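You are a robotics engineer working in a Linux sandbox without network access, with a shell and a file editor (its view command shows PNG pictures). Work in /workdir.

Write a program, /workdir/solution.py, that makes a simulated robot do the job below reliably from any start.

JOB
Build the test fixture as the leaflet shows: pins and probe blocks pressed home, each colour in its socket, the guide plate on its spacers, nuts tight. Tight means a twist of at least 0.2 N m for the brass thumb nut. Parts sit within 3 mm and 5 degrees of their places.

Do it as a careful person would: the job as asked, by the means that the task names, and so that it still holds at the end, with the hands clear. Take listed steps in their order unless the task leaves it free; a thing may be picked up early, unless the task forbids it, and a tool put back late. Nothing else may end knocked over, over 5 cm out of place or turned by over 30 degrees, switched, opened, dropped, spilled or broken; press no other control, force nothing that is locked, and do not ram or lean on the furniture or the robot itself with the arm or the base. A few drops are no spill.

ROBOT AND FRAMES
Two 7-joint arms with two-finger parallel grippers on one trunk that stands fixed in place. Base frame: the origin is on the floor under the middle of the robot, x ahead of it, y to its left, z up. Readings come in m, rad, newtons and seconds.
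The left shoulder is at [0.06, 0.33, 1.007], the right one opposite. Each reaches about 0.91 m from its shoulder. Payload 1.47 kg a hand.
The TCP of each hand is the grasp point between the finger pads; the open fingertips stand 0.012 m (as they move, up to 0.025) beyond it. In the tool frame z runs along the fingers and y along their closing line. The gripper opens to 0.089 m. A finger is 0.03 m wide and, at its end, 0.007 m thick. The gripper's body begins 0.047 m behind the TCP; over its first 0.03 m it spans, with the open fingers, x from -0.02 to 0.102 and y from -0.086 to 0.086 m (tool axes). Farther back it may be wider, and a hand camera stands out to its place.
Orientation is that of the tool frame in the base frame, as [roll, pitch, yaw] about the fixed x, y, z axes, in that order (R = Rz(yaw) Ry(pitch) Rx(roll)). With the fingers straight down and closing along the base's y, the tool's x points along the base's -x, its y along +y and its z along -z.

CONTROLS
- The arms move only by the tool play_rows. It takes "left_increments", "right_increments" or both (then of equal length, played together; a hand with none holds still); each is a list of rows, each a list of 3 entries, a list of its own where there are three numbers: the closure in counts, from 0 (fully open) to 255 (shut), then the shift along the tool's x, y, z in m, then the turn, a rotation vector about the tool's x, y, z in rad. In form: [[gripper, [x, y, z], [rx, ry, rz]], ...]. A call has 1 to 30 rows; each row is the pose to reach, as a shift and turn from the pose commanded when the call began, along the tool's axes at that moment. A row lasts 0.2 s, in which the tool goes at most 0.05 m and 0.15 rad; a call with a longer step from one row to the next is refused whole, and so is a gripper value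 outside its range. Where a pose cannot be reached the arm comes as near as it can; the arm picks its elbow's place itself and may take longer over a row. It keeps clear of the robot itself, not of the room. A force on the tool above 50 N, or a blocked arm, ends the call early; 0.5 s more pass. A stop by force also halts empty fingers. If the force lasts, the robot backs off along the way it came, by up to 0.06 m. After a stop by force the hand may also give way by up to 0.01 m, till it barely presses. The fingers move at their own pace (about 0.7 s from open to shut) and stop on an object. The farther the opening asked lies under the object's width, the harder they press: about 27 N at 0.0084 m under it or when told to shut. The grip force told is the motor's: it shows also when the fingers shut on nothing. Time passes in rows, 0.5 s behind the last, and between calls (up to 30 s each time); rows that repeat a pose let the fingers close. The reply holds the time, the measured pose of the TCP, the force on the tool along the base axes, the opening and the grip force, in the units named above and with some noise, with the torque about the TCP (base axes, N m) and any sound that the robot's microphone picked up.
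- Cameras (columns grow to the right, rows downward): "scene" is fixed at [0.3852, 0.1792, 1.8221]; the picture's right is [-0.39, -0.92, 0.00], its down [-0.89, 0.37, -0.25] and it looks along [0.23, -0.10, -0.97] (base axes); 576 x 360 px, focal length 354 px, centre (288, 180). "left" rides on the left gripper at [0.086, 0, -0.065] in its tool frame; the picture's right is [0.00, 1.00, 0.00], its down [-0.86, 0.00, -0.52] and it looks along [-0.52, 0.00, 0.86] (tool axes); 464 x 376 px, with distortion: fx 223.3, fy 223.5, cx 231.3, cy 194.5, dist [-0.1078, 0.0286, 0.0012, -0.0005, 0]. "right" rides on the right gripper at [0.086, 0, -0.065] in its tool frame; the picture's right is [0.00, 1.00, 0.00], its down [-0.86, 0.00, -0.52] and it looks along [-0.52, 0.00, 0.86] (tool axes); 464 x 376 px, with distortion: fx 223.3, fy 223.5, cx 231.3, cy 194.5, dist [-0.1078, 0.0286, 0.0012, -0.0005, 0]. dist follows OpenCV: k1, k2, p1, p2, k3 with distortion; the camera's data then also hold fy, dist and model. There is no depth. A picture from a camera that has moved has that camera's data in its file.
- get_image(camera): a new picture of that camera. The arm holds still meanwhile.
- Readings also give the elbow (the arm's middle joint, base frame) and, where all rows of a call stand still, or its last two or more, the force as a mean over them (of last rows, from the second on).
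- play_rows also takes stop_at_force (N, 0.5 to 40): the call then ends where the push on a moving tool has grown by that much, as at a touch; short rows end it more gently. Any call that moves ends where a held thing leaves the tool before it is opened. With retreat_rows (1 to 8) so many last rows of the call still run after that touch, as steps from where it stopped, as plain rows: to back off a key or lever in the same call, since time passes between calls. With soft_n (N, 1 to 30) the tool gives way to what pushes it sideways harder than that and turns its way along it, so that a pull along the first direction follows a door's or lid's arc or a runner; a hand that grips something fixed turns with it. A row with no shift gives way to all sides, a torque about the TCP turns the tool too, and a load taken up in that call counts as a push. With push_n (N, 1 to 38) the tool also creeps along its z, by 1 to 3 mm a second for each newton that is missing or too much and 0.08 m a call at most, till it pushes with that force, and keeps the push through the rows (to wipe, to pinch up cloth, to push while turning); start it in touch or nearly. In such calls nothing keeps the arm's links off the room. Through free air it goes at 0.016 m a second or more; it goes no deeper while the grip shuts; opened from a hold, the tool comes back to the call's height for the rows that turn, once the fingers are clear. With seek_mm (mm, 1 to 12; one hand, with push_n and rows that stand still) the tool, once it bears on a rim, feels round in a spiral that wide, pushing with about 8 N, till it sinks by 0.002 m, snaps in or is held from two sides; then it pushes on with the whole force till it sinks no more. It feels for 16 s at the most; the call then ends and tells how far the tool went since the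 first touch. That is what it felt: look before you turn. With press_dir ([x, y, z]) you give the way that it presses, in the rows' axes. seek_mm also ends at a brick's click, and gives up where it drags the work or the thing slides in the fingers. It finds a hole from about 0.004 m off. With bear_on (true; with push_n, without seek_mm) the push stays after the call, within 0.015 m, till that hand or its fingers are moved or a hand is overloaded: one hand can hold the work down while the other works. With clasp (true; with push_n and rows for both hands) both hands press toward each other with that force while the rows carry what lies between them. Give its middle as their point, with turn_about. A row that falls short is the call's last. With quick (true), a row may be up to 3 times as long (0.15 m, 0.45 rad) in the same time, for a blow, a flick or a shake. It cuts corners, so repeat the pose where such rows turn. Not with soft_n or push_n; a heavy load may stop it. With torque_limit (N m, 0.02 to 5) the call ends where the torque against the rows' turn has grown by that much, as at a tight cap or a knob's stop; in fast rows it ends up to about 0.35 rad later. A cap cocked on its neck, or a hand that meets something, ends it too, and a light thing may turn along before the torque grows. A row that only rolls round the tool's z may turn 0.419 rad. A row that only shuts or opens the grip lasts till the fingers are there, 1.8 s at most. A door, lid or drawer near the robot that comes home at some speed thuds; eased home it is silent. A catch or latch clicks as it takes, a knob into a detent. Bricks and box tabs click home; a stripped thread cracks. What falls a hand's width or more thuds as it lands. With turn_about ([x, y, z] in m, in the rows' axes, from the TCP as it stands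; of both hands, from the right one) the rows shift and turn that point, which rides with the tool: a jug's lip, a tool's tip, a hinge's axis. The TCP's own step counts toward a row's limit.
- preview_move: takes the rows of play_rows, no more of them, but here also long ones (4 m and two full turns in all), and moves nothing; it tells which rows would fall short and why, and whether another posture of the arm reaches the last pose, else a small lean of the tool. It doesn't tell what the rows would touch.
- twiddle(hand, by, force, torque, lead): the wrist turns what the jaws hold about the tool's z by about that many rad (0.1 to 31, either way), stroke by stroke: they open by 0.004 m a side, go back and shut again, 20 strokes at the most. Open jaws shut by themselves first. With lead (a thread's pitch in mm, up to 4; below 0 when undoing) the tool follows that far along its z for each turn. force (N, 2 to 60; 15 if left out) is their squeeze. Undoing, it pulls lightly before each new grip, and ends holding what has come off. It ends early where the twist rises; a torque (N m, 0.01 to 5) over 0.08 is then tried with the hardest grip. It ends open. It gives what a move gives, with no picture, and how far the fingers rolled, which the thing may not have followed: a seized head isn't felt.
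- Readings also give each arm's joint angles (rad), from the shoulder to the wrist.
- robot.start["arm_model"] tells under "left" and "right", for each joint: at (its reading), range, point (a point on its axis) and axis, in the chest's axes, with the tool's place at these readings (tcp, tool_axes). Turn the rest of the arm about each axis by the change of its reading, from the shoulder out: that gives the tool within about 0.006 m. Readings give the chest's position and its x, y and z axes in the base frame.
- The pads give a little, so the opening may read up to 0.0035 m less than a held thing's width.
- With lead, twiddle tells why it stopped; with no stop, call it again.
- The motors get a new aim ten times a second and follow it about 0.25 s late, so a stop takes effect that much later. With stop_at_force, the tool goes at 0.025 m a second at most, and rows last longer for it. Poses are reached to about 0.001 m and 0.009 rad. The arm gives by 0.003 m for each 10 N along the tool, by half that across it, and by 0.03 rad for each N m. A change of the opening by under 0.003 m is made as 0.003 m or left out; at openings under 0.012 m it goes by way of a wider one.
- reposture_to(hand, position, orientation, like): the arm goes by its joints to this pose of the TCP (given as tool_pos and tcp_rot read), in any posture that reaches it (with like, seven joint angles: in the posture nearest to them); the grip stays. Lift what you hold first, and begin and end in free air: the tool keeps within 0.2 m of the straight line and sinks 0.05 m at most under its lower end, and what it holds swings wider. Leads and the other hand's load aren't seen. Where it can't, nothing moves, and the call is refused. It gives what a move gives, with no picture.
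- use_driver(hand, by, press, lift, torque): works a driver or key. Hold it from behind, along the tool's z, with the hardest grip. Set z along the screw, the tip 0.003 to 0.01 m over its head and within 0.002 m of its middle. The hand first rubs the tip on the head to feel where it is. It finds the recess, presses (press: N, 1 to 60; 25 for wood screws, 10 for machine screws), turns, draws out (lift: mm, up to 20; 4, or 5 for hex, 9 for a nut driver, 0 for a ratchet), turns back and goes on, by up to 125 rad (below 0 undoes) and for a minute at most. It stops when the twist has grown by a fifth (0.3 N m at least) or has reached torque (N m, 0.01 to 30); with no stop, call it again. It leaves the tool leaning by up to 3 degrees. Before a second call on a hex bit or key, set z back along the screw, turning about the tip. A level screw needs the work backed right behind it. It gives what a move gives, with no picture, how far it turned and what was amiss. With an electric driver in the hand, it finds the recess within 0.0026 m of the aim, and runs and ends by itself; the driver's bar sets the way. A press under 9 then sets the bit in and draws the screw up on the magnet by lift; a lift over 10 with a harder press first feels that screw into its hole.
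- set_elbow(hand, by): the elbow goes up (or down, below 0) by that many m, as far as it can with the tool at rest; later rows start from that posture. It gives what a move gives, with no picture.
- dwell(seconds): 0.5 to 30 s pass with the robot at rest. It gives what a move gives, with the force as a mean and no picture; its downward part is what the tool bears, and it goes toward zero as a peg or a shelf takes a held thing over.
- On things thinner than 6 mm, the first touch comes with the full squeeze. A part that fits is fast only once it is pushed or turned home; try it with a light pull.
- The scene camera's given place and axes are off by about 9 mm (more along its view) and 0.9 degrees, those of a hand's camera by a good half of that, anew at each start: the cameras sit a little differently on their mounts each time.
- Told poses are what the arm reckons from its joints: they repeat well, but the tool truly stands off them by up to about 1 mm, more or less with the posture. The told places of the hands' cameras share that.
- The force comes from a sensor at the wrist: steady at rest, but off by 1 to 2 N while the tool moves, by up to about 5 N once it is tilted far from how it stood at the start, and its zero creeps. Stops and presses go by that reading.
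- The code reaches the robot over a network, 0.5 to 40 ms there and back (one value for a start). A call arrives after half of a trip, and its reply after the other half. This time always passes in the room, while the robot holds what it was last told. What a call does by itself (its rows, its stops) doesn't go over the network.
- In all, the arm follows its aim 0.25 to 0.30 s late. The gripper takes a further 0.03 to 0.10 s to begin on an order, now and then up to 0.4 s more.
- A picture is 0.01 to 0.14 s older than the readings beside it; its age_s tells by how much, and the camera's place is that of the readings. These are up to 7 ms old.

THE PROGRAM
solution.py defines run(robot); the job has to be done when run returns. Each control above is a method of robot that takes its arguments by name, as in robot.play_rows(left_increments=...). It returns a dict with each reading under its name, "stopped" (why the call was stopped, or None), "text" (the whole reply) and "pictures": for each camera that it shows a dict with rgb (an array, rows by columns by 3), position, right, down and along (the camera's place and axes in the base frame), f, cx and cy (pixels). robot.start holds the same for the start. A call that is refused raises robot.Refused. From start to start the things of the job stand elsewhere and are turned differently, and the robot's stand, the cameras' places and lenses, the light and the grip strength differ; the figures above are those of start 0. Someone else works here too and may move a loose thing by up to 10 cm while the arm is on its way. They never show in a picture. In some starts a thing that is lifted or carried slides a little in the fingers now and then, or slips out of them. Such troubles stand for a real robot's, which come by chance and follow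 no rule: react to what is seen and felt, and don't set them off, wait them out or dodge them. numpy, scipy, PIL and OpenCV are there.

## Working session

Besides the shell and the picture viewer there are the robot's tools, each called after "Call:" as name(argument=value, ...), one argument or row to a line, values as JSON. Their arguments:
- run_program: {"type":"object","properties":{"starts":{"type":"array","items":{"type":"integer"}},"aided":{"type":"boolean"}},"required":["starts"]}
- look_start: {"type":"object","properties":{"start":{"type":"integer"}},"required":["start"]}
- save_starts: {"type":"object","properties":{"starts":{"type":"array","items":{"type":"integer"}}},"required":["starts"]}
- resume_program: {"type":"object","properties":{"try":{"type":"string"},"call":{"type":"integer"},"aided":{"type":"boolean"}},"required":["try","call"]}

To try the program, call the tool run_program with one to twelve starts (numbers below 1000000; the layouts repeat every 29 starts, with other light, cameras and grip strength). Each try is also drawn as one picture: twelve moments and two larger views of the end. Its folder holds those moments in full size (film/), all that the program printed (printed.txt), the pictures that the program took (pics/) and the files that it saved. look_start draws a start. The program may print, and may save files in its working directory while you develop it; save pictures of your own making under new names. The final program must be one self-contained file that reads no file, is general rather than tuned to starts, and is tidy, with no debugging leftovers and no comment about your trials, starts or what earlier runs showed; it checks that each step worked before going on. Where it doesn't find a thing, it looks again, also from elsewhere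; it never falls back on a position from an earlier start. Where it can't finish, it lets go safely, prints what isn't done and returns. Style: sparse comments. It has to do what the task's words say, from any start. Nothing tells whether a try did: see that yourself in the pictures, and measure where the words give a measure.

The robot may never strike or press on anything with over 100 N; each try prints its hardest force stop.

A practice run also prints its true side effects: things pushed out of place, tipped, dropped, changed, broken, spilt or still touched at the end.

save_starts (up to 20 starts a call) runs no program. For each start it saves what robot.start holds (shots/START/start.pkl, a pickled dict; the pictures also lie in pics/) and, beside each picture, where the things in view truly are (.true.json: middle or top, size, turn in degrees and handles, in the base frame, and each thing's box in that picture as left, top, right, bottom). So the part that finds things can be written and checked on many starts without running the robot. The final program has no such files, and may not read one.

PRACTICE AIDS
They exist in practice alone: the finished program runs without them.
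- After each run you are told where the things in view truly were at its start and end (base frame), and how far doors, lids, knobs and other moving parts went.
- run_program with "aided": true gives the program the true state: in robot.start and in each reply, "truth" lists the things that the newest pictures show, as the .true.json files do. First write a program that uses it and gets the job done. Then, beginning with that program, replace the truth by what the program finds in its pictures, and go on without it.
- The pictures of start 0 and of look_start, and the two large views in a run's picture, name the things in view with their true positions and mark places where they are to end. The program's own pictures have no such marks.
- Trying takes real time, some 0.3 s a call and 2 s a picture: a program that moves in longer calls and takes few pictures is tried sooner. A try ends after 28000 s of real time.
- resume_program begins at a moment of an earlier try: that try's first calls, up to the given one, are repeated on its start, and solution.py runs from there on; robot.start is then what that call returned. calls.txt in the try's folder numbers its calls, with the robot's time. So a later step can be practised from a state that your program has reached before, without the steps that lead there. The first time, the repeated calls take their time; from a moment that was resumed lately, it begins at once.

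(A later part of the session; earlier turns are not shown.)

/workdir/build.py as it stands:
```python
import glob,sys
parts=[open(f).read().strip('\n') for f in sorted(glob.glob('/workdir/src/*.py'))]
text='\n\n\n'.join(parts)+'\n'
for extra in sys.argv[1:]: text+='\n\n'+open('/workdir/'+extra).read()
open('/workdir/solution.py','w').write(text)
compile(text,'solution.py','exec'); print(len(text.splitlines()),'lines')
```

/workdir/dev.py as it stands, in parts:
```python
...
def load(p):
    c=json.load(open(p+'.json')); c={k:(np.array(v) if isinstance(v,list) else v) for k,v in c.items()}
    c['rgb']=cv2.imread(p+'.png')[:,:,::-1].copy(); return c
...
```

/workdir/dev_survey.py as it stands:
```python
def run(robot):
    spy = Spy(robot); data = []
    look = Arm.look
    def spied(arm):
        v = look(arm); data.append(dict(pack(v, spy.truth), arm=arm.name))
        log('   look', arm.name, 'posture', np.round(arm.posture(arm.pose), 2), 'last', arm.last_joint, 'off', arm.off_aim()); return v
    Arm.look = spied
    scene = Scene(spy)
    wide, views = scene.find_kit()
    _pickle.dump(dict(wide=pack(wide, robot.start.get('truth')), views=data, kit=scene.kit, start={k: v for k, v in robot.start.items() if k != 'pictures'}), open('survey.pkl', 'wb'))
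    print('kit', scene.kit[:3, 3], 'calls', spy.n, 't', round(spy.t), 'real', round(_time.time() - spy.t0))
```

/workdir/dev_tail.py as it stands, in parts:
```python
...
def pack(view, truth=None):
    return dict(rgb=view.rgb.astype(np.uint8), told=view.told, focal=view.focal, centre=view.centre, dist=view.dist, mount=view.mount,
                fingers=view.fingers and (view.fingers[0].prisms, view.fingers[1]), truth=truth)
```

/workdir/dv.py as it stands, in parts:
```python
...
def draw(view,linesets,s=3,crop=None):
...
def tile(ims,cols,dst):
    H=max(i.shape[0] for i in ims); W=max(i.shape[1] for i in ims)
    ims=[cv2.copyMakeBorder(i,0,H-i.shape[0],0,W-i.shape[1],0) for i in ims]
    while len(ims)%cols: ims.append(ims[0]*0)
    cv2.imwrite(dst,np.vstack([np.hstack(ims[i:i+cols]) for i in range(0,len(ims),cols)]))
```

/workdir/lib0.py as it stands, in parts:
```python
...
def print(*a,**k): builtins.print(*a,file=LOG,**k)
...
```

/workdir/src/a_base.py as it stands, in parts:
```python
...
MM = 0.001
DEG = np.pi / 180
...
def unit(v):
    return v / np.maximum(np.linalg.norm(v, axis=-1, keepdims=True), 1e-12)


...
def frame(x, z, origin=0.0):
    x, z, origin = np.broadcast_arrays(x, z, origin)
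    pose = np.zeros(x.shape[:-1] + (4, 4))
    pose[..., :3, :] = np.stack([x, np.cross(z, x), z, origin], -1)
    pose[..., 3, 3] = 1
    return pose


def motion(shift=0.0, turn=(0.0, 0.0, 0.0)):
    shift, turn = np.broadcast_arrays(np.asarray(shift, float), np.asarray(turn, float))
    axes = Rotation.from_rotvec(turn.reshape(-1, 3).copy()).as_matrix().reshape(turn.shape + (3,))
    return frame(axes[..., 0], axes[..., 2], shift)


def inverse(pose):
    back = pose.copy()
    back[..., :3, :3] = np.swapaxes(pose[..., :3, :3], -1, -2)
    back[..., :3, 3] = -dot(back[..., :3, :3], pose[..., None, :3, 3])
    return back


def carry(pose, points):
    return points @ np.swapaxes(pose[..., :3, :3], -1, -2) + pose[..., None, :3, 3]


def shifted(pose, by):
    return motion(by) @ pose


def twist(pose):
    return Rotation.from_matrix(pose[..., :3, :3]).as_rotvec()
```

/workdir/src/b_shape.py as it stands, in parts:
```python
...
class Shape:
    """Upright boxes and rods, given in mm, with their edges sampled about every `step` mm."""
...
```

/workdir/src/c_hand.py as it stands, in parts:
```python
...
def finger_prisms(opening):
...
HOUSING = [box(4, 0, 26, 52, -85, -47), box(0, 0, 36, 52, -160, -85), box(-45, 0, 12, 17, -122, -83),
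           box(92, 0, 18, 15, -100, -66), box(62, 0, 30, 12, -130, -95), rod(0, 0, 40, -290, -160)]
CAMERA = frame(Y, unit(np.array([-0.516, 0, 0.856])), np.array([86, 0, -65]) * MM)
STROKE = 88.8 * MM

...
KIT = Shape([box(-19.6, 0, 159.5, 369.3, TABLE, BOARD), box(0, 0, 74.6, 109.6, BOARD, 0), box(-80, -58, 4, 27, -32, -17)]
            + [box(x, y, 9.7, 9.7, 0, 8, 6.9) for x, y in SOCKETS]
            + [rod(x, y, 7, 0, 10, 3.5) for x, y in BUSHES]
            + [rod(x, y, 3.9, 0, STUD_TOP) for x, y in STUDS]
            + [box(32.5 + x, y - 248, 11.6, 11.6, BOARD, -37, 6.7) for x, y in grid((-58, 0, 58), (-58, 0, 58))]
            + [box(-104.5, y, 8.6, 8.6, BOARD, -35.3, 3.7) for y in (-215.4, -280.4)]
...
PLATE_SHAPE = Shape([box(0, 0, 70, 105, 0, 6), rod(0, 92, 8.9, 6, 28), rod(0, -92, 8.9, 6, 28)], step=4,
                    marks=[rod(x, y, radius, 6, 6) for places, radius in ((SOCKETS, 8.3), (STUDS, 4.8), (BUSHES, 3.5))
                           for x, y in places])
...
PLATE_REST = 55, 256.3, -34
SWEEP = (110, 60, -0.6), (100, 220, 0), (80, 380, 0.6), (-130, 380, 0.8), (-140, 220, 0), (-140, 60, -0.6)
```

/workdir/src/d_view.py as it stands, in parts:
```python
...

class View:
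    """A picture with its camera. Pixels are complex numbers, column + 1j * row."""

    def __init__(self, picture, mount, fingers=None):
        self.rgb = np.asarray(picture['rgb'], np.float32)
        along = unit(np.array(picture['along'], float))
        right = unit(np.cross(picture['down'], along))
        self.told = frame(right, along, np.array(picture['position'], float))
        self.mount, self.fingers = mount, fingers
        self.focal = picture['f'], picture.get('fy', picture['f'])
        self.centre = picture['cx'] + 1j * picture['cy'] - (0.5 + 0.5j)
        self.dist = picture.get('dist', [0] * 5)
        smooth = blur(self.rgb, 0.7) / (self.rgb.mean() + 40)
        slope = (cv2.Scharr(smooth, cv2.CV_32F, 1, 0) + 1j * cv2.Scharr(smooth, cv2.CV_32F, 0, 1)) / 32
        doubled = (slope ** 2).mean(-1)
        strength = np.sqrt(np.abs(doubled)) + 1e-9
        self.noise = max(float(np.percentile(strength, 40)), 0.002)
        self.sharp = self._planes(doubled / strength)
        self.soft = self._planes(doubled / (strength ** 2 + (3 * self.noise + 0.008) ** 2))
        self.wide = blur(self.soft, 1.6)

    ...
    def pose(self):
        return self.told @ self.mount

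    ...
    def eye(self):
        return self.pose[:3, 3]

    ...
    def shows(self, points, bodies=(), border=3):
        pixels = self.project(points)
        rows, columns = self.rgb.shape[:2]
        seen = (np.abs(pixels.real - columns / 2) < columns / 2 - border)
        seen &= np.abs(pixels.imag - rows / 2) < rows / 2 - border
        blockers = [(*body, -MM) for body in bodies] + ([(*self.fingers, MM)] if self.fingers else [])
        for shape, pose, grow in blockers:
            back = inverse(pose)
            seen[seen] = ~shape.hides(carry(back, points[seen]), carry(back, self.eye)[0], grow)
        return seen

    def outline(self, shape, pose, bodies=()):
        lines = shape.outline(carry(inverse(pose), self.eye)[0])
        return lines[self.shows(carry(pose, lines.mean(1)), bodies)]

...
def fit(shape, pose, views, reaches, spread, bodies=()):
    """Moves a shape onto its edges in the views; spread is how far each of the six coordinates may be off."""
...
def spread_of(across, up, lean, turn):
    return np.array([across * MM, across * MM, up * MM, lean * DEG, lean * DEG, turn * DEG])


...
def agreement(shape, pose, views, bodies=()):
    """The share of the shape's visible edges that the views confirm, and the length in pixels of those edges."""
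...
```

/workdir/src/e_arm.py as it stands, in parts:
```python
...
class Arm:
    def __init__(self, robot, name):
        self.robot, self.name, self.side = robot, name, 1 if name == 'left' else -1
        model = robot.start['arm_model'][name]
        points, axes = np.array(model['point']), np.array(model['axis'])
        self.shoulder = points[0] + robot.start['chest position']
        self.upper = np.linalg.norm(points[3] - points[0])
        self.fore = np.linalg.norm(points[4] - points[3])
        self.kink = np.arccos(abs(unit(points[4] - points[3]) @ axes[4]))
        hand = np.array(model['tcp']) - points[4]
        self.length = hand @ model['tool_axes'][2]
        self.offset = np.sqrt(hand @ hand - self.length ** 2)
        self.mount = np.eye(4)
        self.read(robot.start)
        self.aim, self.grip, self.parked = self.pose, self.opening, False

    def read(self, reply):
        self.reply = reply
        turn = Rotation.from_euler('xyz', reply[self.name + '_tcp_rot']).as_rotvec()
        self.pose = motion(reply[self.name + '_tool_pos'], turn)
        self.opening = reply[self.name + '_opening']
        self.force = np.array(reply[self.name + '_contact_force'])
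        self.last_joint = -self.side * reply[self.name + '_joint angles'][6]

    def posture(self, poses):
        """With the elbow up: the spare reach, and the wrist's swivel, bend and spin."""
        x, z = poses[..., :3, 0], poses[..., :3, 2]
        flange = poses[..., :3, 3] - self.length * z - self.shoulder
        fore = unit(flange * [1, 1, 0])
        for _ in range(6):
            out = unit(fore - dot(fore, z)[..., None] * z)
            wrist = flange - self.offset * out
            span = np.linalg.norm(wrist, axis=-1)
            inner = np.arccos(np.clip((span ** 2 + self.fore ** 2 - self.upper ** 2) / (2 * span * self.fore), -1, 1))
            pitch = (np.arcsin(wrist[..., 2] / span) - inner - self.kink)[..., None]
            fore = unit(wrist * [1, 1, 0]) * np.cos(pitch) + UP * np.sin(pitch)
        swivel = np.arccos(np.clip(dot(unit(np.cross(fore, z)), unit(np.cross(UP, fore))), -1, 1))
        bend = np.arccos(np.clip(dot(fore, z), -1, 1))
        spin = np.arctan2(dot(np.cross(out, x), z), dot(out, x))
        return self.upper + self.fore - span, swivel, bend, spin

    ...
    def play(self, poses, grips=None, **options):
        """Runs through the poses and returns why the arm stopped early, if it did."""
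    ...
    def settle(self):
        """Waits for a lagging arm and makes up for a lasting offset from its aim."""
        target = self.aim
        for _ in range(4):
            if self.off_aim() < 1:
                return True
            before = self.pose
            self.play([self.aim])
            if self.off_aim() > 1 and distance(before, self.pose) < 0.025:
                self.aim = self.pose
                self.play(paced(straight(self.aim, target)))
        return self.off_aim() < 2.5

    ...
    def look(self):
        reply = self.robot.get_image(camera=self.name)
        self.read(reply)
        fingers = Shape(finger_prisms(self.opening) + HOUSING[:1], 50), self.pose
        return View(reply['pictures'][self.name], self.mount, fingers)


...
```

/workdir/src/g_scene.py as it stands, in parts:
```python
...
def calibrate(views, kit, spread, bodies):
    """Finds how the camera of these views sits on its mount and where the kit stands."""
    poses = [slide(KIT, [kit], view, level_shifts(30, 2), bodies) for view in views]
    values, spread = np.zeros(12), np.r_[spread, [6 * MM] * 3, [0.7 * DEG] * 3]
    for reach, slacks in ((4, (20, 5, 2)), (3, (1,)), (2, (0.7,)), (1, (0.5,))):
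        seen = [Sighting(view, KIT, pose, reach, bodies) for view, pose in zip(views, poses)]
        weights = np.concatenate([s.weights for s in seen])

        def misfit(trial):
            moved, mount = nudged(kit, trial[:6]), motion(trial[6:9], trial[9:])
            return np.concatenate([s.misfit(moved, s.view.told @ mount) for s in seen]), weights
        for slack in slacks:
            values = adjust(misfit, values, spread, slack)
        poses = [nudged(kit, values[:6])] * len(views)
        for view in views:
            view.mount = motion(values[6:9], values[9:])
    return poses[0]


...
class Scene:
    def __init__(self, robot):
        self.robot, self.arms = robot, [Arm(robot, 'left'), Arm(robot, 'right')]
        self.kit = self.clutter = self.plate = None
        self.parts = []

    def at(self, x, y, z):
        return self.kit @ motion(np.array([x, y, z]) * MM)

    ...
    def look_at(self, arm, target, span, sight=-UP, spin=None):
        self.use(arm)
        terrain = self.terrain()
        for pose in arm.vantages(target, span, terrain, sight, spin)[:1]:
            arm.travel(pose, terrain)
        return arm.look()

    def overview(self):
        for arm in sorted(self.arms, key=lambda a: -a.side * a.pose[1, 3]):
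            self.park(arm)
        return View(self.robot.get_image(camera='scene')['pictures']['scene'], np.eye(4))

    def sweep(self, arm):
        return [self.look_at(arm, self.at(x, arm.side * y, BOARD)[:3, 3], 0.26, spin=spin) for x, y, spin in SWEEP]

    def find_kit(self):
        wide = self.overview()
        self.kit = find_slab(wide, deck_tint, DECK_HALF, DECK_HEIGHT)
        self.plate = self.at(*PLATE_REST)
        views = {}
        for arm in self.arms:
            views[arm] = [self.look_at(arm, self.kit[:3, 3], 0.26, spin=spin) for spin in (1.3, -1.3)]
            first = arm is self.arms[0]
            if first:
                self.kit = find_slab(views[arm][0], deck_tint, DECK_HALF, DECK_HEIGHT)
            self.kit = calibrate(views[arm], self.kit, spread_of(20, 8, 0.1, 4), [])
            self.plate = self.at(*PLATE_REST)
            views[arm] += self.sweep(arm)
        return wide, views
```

```bash
cd /workdir && python3 - <<'E'
from dv import *
np.set_printoptions(precision=4,suppress=True,linewidth=200)
for n in range(0,29,4):
    st=pickle.load(open(f'shots/{n}/start.pkl','rb'))
    for h in('left','right'):
        p=st['pictures'][h]; v=View(p,np.eye(4))
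        T=motion(st[h+'_tool_pos'],Rotation.from_euler('xyz',st[h+'_tcp_rot']).as_rotvec())
        C=inverse(T)@v.told
        print(n,h,C[:3,3],C[:3,2],p['f'],p['cx'],p['cy'],p['rgb'].shape,p['dist'][:2])
E
sed -i "s/        self.read(reply)\n        fingers/XX/" src/e_arm.py && python3 - <<'E'
s=open('/workdir/src/e_arm.py').read()
s=s.replace('''        reply = self.robot.get_image(camera=self.name)
        self.read(reply)
        fingers = Shape(finger_prisms(self.opening) + HOUSING[:1], 50), self.pose
        return View(reply['pictures'][self.name], self.mount, fingers)''','''        fingers = Shape(finger_prisms(self.opening) + HOUSING[:1], 50), self.pose
        return View(self.robot.get_image(camera=self.name)['pictures'][self.name], self.mount, fingers)''')
open('/workdir/src/e_arm.py','w').write(s)
E
python3 build.py dev_tail.py dev_survey.py
```

```text
0 left [ 0.0868  0.     -0.0643] [-0.5175 -0.0014  0.8557] 223.3 231.3 194.5 (376, 464, 3) [-0.1078  0.0286]
0 right [ 0.0871 -0.0007 -0.0656] [-0.5163 -0.0009  0.8564] 223.3 231.3 194.5 (376, 464, 3) [-0.1078  0.0286]
4 left [ 0.086  -0.0002 -0.0645] [-0.5175 -0.0008  0.8557] 223.3 231.3 194.5 (376, 464, 3) [-0.1078  0.0286]
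4 right [ 0.0855  0.0005 -0.0656] [-0.5182 -0.0004  0.8553] 223.3 231.3 194.5 (376, 464, 3) [-0.1078  0.0286]
8 left [ 0.086  -0.0003 -0.0646] [-0.5172  0.0005  0.8559] 223.3 231.3 194.5 (376, 464, 3) [-0.1078  0.0286]
8 right [ 0.0849  0.0003 -0.0661] [-0.5169  0.0014  0.856 ] 223.3 231.3 194.5 (376, 464, 3) [-0.1078  0.0286]
12 left [ 0.0866 -0.     -0.0646] [-0.5169  0.0014  0.8561] 223.3 231.3 194.5 (376, 464, 3) [-0.1078  0.0286]
12 right [ 0.0869 -0.0008 -0.0658] [-0.5176 -0.0004  0.8556] 223.3 231.3 194.5 (376, 464, 3) [-0.1078  0.0286]
16 left [ 0.0863 -0.0007 -0.0646] [-0.5172  0.0013  0.8559] 223.3 231.3 194.5 (376, 464, 3) [-0.1078  0.0286]
16 right [ 0.0853 -0.0003 -0.0661] [-0.5166  0.0003  0.8562] 223.3 231.3 194.5 (376, 464, 3) [-0.1078  0.0286]
20 left [ 0.086   0.0002 -0.0647] [-0.5176 -0.0015  0.8556] 223.3 231.3 194.5 (376, 464, 3) [-0.1078  0.0286]
20 right [ 0.0858  0.0011 -0.0659] [-0.5174 -0.0009  0.8558] 223.3 231.3 194.5 (376, 464, 3) [-0.1078  0.0286]
24 left [ 0.0866 -0.0001 -0.0646] [-0.5174  0.001   0.8558] 223.3 231.3 194.5 (376, 464, 3) [-0.1078  0.0286]
24 right [ 0.0867 -0.0012 -0.0655] [-0.5165  0.0019  0.8563] 223.3 231.3 194.5 (376, 464, 3) [-0.1078  0.0286]
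28 left [ 0.0861 -0.0002 -0.0648] [-0.5174 -0.0017  0.8557] 223.3 231.3 194.5 (376, 464, 3) [-0.1078  0.0286]
28 right [ 0.0847  0.0002 -0.0658] [-0.516  -0.0018  0.8566] 223.3 231.3 194.5 (376, 464, 3) [-0.1078  0.0286]
713 lines
```

Call:
run_program(
  starts=[0],
  aided=true,
)

```text
start 0: the program ran to its end; ended at 60 s after 39 calls; force stops 0; side effects: none; picture: runs/020_start0/film.png
truly, at the start (base frame, m): green guide plate middle [0.75, 0.286, 0.784], turned -90.0 degrees; white spacer middle [0.655, 0.219, 0.774], turned -85.0 degrees; white spacer middle [0.629, 0.18, 0.774], turned -101.0 degrees; white spacer middle [0.499, 0.257, 0.766], turned 84.0 degrees; white spacer middle [0.627, 0.421, 0.766], turned -10.0 degrees; blue probe block middle [0.504, -0.057, 0.761], turned 130.0 degrees; red probe block middle [0.819, 0.095, 0.767], turned 129.0 degrees; blue probe block middle [0.634, -0.229, 0.767], turned -102.0 degrees; yellow probe block middle [0.808, -0.292, 0.767], turned 15.0 degrees; blue probe block middle [0.546, -0.251, 0.767], turned -20.0 degrees; red probe block middle [0.75, -0.327, 0.767], turned -80.0 degrees; red probe block middle [0.57, -0.354, 0.762], turned -75.0 degrees; yellow probe block middle [0.541, 0.019, 0.767], turned -54.0 degrees; yellow probe block middle [0.696, -0.116, 0.767], turned -29.0 degrees; tooling pin middle [0.686, -0.144, 0.765], turned 68.0 degrees; tooling pin middle [0.621, -0.189, 0.765], turned 13.0 degrees
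truly, at the end (base frame, m): green guide plate middle [0.75, 0.286, 0.784], turned -90.0 degrees; white spacer middle [0.655, 0.219, 0.774], turned -85.0 degrees; white spacer middle [0.629, 0.18, 0.774], turned -101.0 degrees; white spacer middle [0.499, 0.257, 0.766], turned 84.0 degrees; white spacer middle [0.627, 0.421, 0.766], turned -10.0 degrees; blue probe block middle [0.504, -0.057, 0.761], turned 130.0 degrees; red probe block middle [0.819, 0.095, 0.767], turned 129.0 degrees; blue probe block middle [0.634, -0.229, 0.767], turned -102.0 degrees; yellow probe block middle [0.808, -0.292, 0.767], turned 15.0 degrees; blue probe block middle [0.546, -0.251, 0.767], turned -20.0 degrees; red probe block middle [0.75, -0.327, 0.767], turned -80.0 degrees; red probe block middle [0.57, -0.354, 0.762], turned -75.0 degrees; yellow probe block middle [0.541, 0.019, 0.767], turned -54.0 degrees; yellow probe block middle [0.696, -0.116, 0.767], turned -29.0 degrees; tooling pin middle [0.686, -0.144, 0.765], turned 68.0 degrees; tooling pin middle [0.621, -0.189, 0.765], turned 13.0 degrees
kit [0.6944 0.0281 0.8023] calls 39 t 60 real 55
```

```bash
cd /workdir && cat >> dv.py <<'E'
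np.set_printoptions(precision=2,suppress=True,linewidth=200)
def unpack(d):
    T=d['told']; pic=dict(rgb=d['rgb'],position=T[:3,3],right=T[:3,0],down=T[:3,1],along=T[:3,2],f=d['focal'][0],fy=d['focal'][1],cx=d['centre'].real+.5,cy=d['centre'].imag+.5,dist=d['dist'])
    v=View(pic,d['mount'],d['fingers'] and (Shape(d['fingers'][0],50),d['fingers'][1])); v.truth=d.get('truth'); v.arm=d.get('arm'); return v
def load_survey(p):
    d=pickle.load(open(p,'rb')); return unpack(d['wide']),[unpack(v) for v in d['views']],d['kit'],d['start']
E
cat > s4.py <<'E'
from dv import *
wide,views,kit,st=load_survey('runs/020_start0/survey.pkl')
ims=[]
for arm in('left','right'):
    vs=[v for v in views if v.arm==arm]
    B=[(PLATE_SHAPE,kit@motion(np.array(PLATE_REST)*MM))]
    for sub in(vs[:2],vs):
        for v in vs: v.mount=np.eye(4)
        k=calibrate(sub,kit,spread_of(20,8,.1,4),B); print(arm,k[:3,3]*1e3,twist(k)/DEG,sub[0].mount[:3,3]*1e3,twist(sub[0].mount)/DEG)
    for v in vs:
        C=inverse(v.fingers[1])@v.told; k2=fit(KIT,k,[v],(2,1),spread_of(3,3,.01,.01),B)
        print('  ',C[:3,3]*1e3,(k2-k)[:3,3]*1e3,np.round(agreement(KIT,k,[v],B),2),v.noise)
        ims.append(draw(v,[carry(k,v.outline(KIT,k,B))],1))
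tile(ims,4,'v/a.png')
E
python3 s4.py; grep -A1 look runs/020_start0/log.txt | cut -c1-200 | grep -v '^--' | head -20
```

```text
left [694.23  29.85 806.63] [-0.16  0.21 -0.2 ] [-0.68 -3.17  1.95] [-0.36  0.73  0.1 ]
left [694.24  29.79 803.85] [-0.08  0.2   0.05] [-0.16 -4.32  4.9 ] [-0.45  0.68 -0.16]
   [ 86.09   0.18 -64.22] [-0.03 -0.33 -0.53] [   0.75 4157.97] 0.004830219782888889
   [ 86.28  -0.08 -64.54] [0.16 0.05 0.05] [   0.75 4818.65] 0.004824623931199312
   [ 85.83  -0.31 -64.46] [-0.23 -0.1  -0.13] [   0.8  4501.33] 0.005138851702213287
   [ 85.82   0.49 -64.44] [-0.12 -1.45  0.12] [   0.7  3133.57] 0.004752165637910366
   [ 85.69  -0.54 -64.4 ] [ 0.11  0.61 -0.38] [   0.83 1115.87] 0.004100569989532232
   [ 86.06   0.13 -64.57] [0.02 0.26 0.78] [  0.85 884.01] 0.0035733103286474943
   [ 86.05   0.16 -65.1 ] [-0.1   0.35  0.05] [   0.66 1541.73] 0.004099751822650433
   [ 86.08   0.07 -64.81] [0.1  0.13 0.25] [   0.78 3402.31] 0.004295926541090012
right [694.36  28.1  800.58] [-0.19  0.1   0.05] [ 2.17  0.49 -0.91] [-0.01  0.54  0.08]
right [694.48  28.02 804.43] [-0.16  0.13 -0.12] [ 2.47  0.33 -4.96] [-0.11  0.5   0.2 ]
   [ 86.16   1.4  -66.24] [ 0.11 -0.08  0.22] [   0.8  5337.31] 0.005013453308492899
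   [ 86.22  -0.84 -66.15] [0.11 0.23 0.06] [   0.77 4483.23] 0.004405330866575241
   [ 85.86   0.24 -66.15] [0.29 0.   0.27] [   0.83 4386.21] 0.004747060127556324
   [ 85.59   0.51 -66.03] [-0.27  0.18 -0.2 ] [   0.8  3776.19] 0.004423749633133411
   [ 86.25   1.14 -65.68] [-0.34  0.41 -0.69] [   0.83 2393.09] 0.0037703372072428465
   [ 86.16   0.83 -65.88] [ 0.12 -0.07 -0.05] [   0.86 2219.64] 0.003623627359047532
   [ 85.31   0.63 -66.03] [-0.02 -0.16 -0.52] [   0.81 2794.33] 0.00389092112891376
   [ 85.43  -0.22 -66.35] [-0.2  -0.22  0.03] [   0.81 4041.95] 0.004111089743673801
   look left posture [0.04 0.38 1.19 1.26] last 1.29 off 0.48391667098553365
  #8 t=24 play_rows {'left_increments': 18} pos=[0.6785, -0.0072, 0.9708] op=0.0888 F=[0.2, 0.2, -0.4] q=[0.9, 0.9, -0.7, 0.9, 0.2, 1.3, 1.2]  
   look left posture [ 0.02  0.39  1.33 -1.38] last -1.157 off 0.6434751137793049
  #11 t=27 play_rows {'left_increments': 7} pos=[0.7511, 0.0892, 0.9282] op=0.0888 F=[0.1, 0.1, -0.2] q=[0.7, 0.8, -0.5, 1.3, 0.3, 0.8, 0.2]  
   look left posture [ 0.06  0.18  0.82 -0.47] last -0.223 off 0.34850956500402197
  #13 t=29 play_rows {'left_increments': 6} pos=[0.7462, 0.2721, 0.9276] op=0.0888 F=[-0.4, -0.8, -0.1] q=[0.4, 0.6, -0.4, 1.5, 0.5, 0.8, -0.2]  
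   look left posture [0.1  0.17 0.69 0.06] last 0.248 off 0.39516375812795046
  #15 t=31 play_rows {'left_increments': 5} pos=[0.7259, 0.4275, 0.9277] op=0.0888 F=[0.2, -0.1, -0.4] q=[0.1, 0.5, -0.4, 1.6, 0.5, 0.8, -0.9]  
   look left posture [0.11 0.29 0.74 0.73] last 0.862 off 0.1917764072430009
  #17 t=33 play_rows {'left_increments': 7} pos=[0.5156, 0.4287, 0.9283] op=0.0888 F=[0.2, 0.1, 0.0] q=[0.1, -0.2, -0.4, 2.4, 0.3, 0.6, -0.9]  
   look left posture [0.3  0.4  0.58 0.93] last 0.859 off 0.3499220714216329
  #19 t=35 play_rows {'left_increments': 6} pos=[0.5013, 0.2457, 0.928] op=0.0888 F=[0.0, 0.0, -0.3] q=[0.1, -0.2, 0.1, 2.5, -0.1, 0.5, -0.0]  
   look left posture [0.34 0.17 0.46 0.  ] last 0.033 off 0.32534711876397304
  #21 t=37 play_rows {'left_increments': 5} pos=[0.5307, 0.0901, 0.935] op=0.0888 F=[0.0, 0.1, -0.2] q=[0.2, 0.1, 0.3, 2.1, -0.2, 0.8, 0.6]  
   look left posture [ 0.21  0.14  0.79 -0.6 ] last -0.63 off 0.7075944889421877
  #23 t=40 play_rows {'left_increments': 14} pos=[0.23, 0.5003, 1.0571] op=0.0888 F=[0.2, -0.1, 0.3] q=[-0.2, -0.9, -0.3, 2.4, -0.3, 1.6, 0.3]  
   look right posture [0.05 0.36 1.13 1.15] last 1.375 off 0.6893397694550576
  #26 t=48 play_rows {'right_increments': 15} pos=[0.6848, -0.0227, 0.9741] op=0.0888 F=[0.2, 0.4, 0.5] q=[-0.3, 1.1, 1.3, 1.1, -0.8, 1.3, -0.6]  
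   look right posture [ 0.05  0.37  1.13 -1.17] last -0.641 off 0.6240993486280837
  #28 t=50 play_rows {'right_increments': 7} pos=[0.7639, -0.0664, 0.9239] op=0.0888 F=[-0.3, 0.2, 0.0] q=[-0.2, 1.1, 1.1, 1.1, -0.9, 1.0, -0.0]  
```

View /workdir/v/a.png

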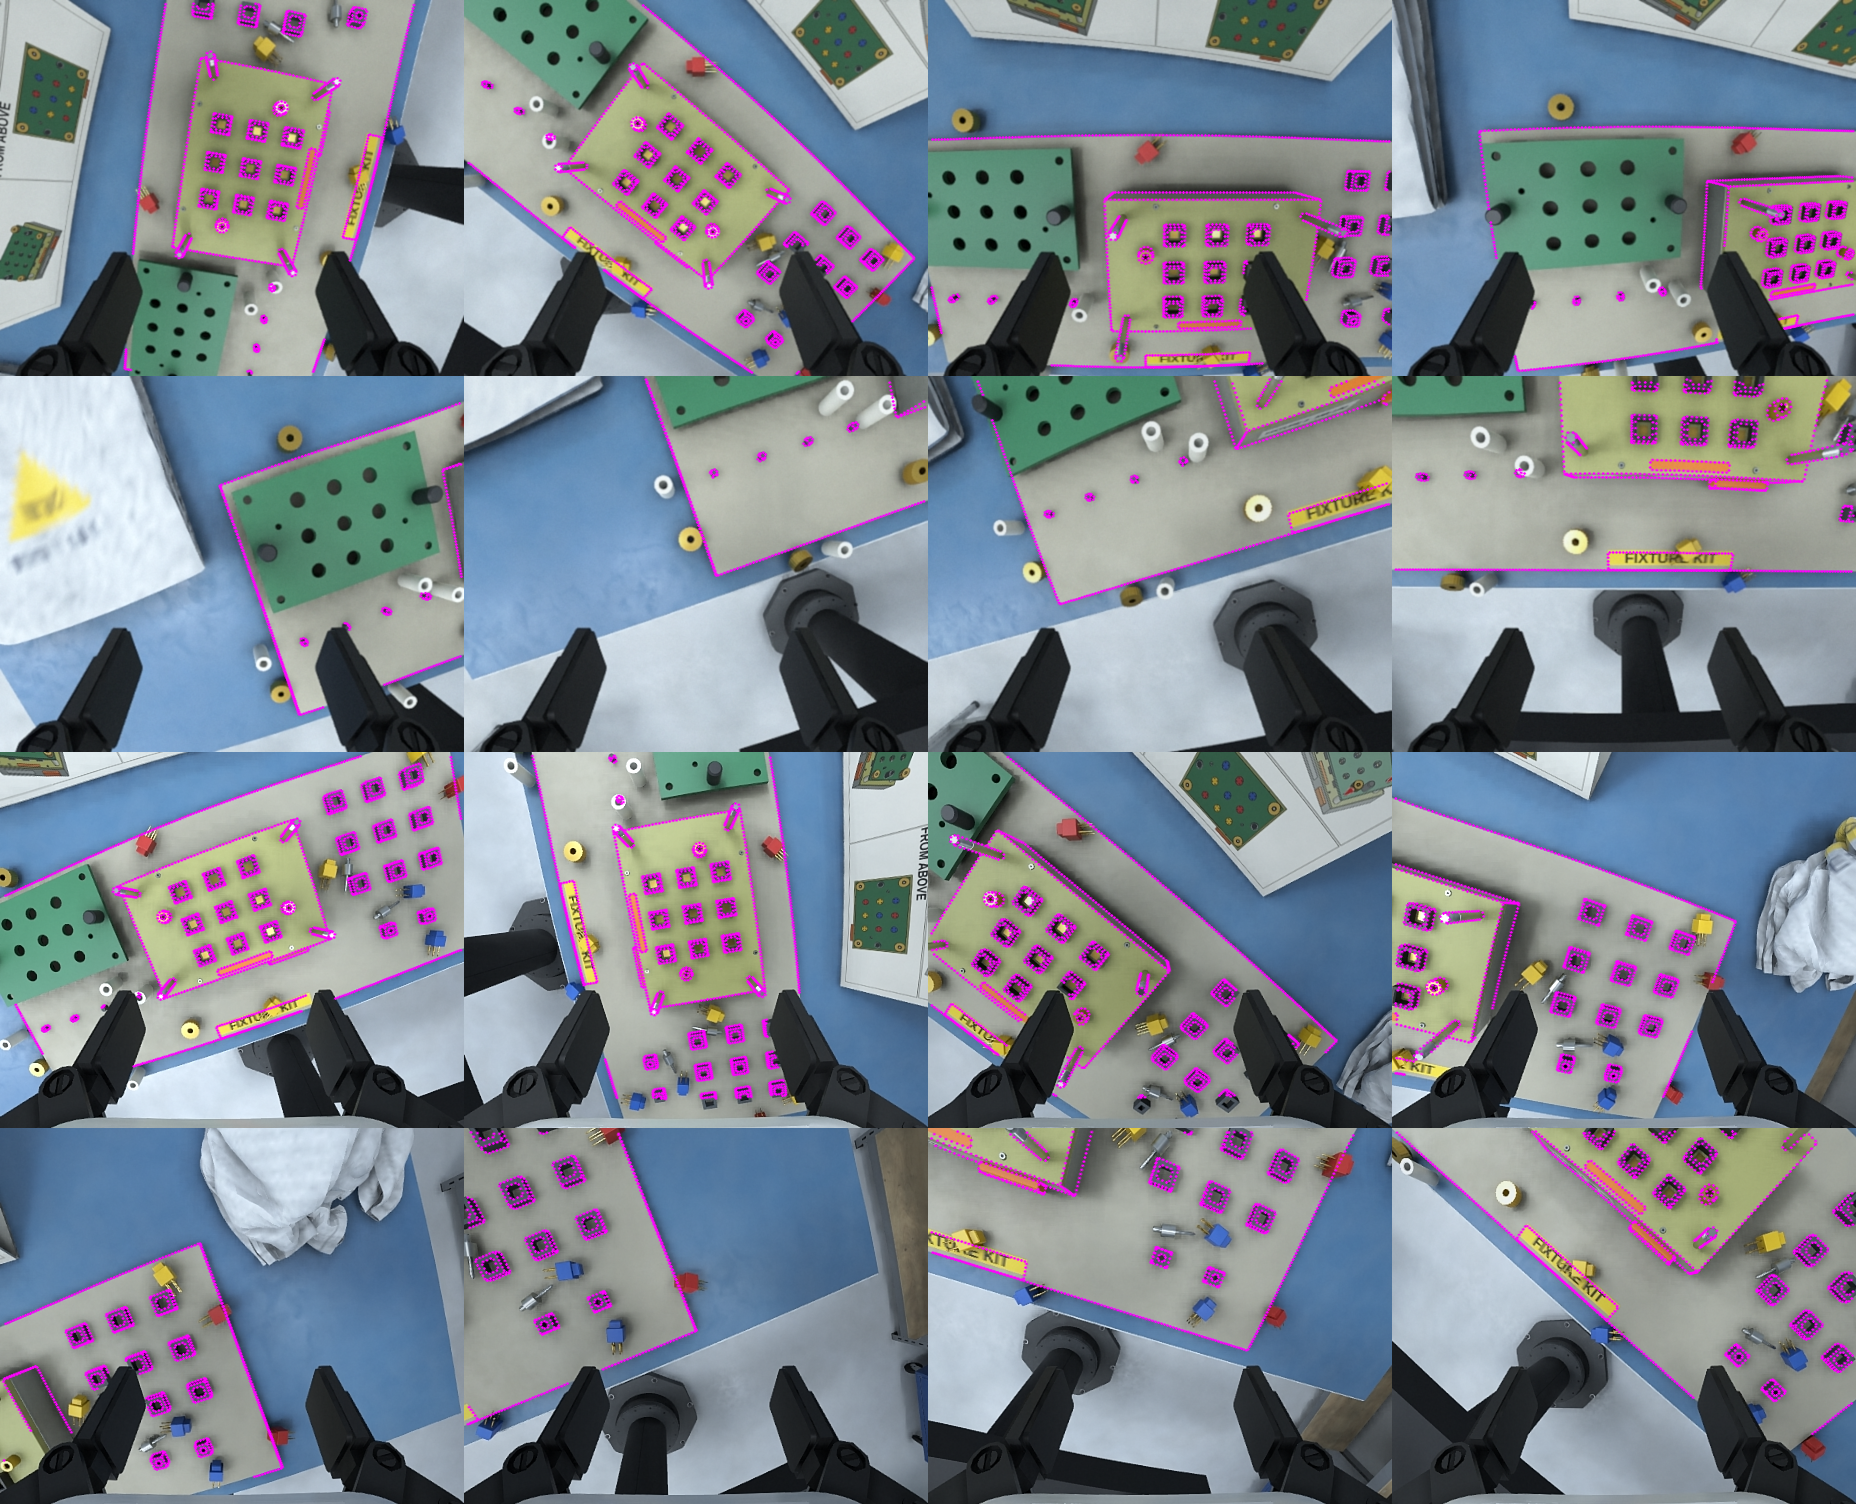

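```bash
cd /workdir && cat > s5.py <<'E'
from dv import *
wide,views,kit,st=load_survey('runs/020_start0/survey.pkl')
print([t for v in views for t in v.truth if 'fixture' in t['name'] or 'board' in t['name']][:2])
for arm in('left','right'):
    vs=[v for v in views if v.arm==arm]
    B=[(PLATE_SHAPE,kit@motion(np.array(PLATE_REST)*MM))]
    for v in vs:
        d=v.told[:3,3]-(v.fingers[1]@CAMERA)[:3,3]; print(d*1e3, twist(v.told@inverse(v.fingers[1]@CAMERA))/DEG)
    for mode in(0,1):
        for v in vs:
            v.mount=np.eye(4)
            if mode: v.told=v.fingers[1]@CAMERA
        k=calibrate(vs,kit,spread_of(20,8,.1,4),B); print(arm,k[:3,3]*1e3,twist(k)/DEG,vs[0].mount[:3,3]*1e3,twist(vs[0].mount)/DEG,agreement(KIT,k,vs,B))
E
python3 s5.py
```

```text
[]
[-0.11 -0.4  -0.68] [-0.05  0.05  0.09]
[ 0.28  0.34 -0.32] [-0.18  0.12  0.04]
[ 0.05  0.31 -0.56] [-0.13  0.01  0.06]
[ 0.01 -0.56 -0.52] [-0.12  0.08  0.  ]
[ 0.13  0.53 -0.67] [-0.06  0.09  0.07]
[ 0.15 -0.2  -0.37] [-0.08  0.02  0.02]
[-0.04 -0.16  0.09] [-0.06  0.02  0.09]
[ 0.12 -0.07 -0.17] [-0.05  0.05  0.01]
left [694.24  29.79 803.85] [-0.08  0.2   0.05] [-0.16 -4.32  4.9 ] [-0.45  0.68 -0.16] (np.float64(0.7608593738021536), np.float64(23555.453757302155))
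left [694.55  30.29 804.49] [-0.03  0.17  0.03] [-0.63 -4.64  4.64] [-0.49  0.75 -0.17] (np.float64(0.7632811965440247), np.float64(23519.62805067198))
[-0.77 -1.2   1.22] [-0.02 -0.01  0.07]
[-0.87 -0.09  1.15] [-0.15 -0.    0.  ]
[-0.28 -0.54  1.02] [-0.11  0.12  0.1 ]
[-0.58 -0.62  0.87] [-0.15  0.09  0.05]
[-0.41 -1.06  0.73] [-0.1   0.04  0.09]
[-0.41 -0.61  0.98] [-0.13  0.04  0.05]
[-0.64 -0.83  0.92] [-0.14  0.07  0.07]
[-0.82 -0.6   1.08] [-0.14  0.04  0.01]
right [694.48  28.02 804.43] [-0.16  0.13 -0.12] [ 2.47  0.33 -4.96] [-0.11  0.5   0.2 ] (np.float64(0.8097291131226202), np.float64(29431.95356891202))
right [695.42  29.43 803.06] [-0.14  0.11 -0.12] [ 2.1   0.02 -4.66] [-0.11  0.56  0.17] (np.float64(0.8100416000688023), np.float64(29925.166849467478))
```

```bash
cd /workdir && python3 - <<'E'
s=open('src/d_view.py').read()
s=s.replace('''    def __init__(self, picture, mount, fingers=None):
        self.rgb = np.asarray(picture['rgb'], np.float32)
        along = unit(np.array(picture['along'], float))
        right = unit(np.cross(picture['down'], along))
        self.told = frame(right, along, np.array(picture['position'], float))
        self.mount, self.fingers = mount, fingers
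''','''    def __init__(self, picture, carrier, mount, fingers=None):
        self.rgb = np.asarray(picture['rgb'], np.float32)
        self.carrier, self.mount, self.fingers = carrier, mount, fingers
''')
s=s.replace('return self.told @ self.mount','return self.carrier @ self.mount')
s=s.replace("([(*self.fingers, MM)] if self.fingers else [])","([(self.fingers, self.carrier, MM)] if self.fingers else [])")
s=s.replace('''class View:
''','''def camera_pose(picture):
    along = unit(np.array(picture['along'], float))
    return frame(unit(np.cross(picture['down'], along)), along, np.array(picture['position'], float))


class View:
''')
open('src/d_view.py','w').write(s)
s=open('src/c_hand.py').read()
s=s.replace("CAMERA = frame(Y, unit(np.array([-0.516, 0, 0.856])), np.array([86, 0, -65]) * MM)\n","")
s=s.replace("SWEEP = (110, 60, -0.6), (100, 220, 0), (80, 380, 0.6), (-130, 380, 0.8), (-140, 220, 0), (-140, 60, -0.6)","SWEEP = (100, 60, -0.6), (90, 210, 0), (70, 350, 0.6), (-110, 340, 0.8), (-125, 200, 0), (-130, 60, -0.6)")
open('src/c_hand.py','w').write(s)
s=open('src/e_arm.py').read()
s=s.replace('''        self.mount = np.eye(4)
        self.read(robot.start)
''','''        self.bias = np.zeros(3)
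        self.read(robot.start)
        self.mount = inverse(self.pose) @ camera_pose(robot.start['pictures'][name])
''')
s=s.replace("self.pose = motion(reply[self.name + '_tool_pos'], turn)","self.pose = motion(reply[self.name + '_tool_pos'] + self.bias, turn)")
s=s.replace('''    def posture(self''','''    def correct(self, by):
        self.bias, self.pose, self.aim = self.bias + by, shifted(self.pose, by), shifted(self.aim, by)

    def posture(self''')
s=s.replace("CAMERA","self.mount")
s=s.replace('''        fingers = Shape(finger_prisms(self.opening) + HOUSING[:1], 50), self.pose
        return View(self.robot.get_image(camera=self.name)['pictures'][self.name], self.mount, fingers)''','''        self.play([self.aim])
        picture = self.robot.get_image(camera=self.name)['pictures'][self.name]
        return View(picture, self.pose, self.mount, Shape(finger_prisms(self.opening) + HOUSING[:1], 50))''')
open('src/e_arm.py','w').write(s)
s=open('src/g_scene.py').read()
s=s.replace("values, spread = np.zeros(12), np.r_[spread, [6 * MM] * 3, [0.7 * DEG] * 3]","values, spread, told = np.zeros(12), np.r_[spread, [6 * MM] * 3, [0.7 * DEG] * 3], views[0].mount")
s=s.replace("motion(trial[6:9], trial[9:])","told @ motion(trial[6:9], trial[9:])").replace("s.view.told @ mount","s.view.carrier @ mount").replace("view.mount = motion(values","view.mount = told @ motion(values")
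s=s.replace("return View(self.robot.get_image(camera='scene')['pictures']['scene'], np.eye(4))","picture = self.robot.get_image(camera='scene')['pictures']['scene']\n        return View(picture, camera_pose(picture), np.eye(4))")
s=s.replace('''            self.kit = calibrate(views[arm], self.kit, spread_of(20, 8, 0.1, 4), [])
            self.plate = self.at(*PLATE_REST)
            views[arm] += self.sweep(arm)
''','''                self.plate = self.at(*PLATE_REST)
            views[arm] += self.sweep(arm)
        views[arm] += [self.look_at(arm, self.at(230, y, -20)[:3, 3], 0.27, np.array([0.6, 0, -0.8])) for y in (-140, 20)]
''')
open('src/g_scene.py','w').write(s)
s=open('dev_tail.py').read()
s=s.replace("told=view.told,","carrier=view.carrier,").replace("(view.fingers[0].prisms, view.fingers[1])","view.fingers.prisms")
open('dev_tail.py','w').write(s)
s=open('dv.py').read()
a=s.index('def unpack'); b=s.index('def load_survey')
s=s[:a]+'''def unpack(d):
    pic=dict(rgb=d['rgb'],f=d['focal'][0],fy=d['focal'][1],cx=d['centre'].real+.5,cy=d['centre'].imag+.5,dist=d['dist'])
    v=View(pic,d['carrier'],d['mount'],d['fingers'] and Shape(d['fingers'],50)); v.truth=d.get('truth'); v.arm=d.get('arm'); return v
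'''+s[b:]
open('dv.py','w').write(s)
E
python3 build.py dev_tail.py dev_survey.py
```

```text
720 lines
```

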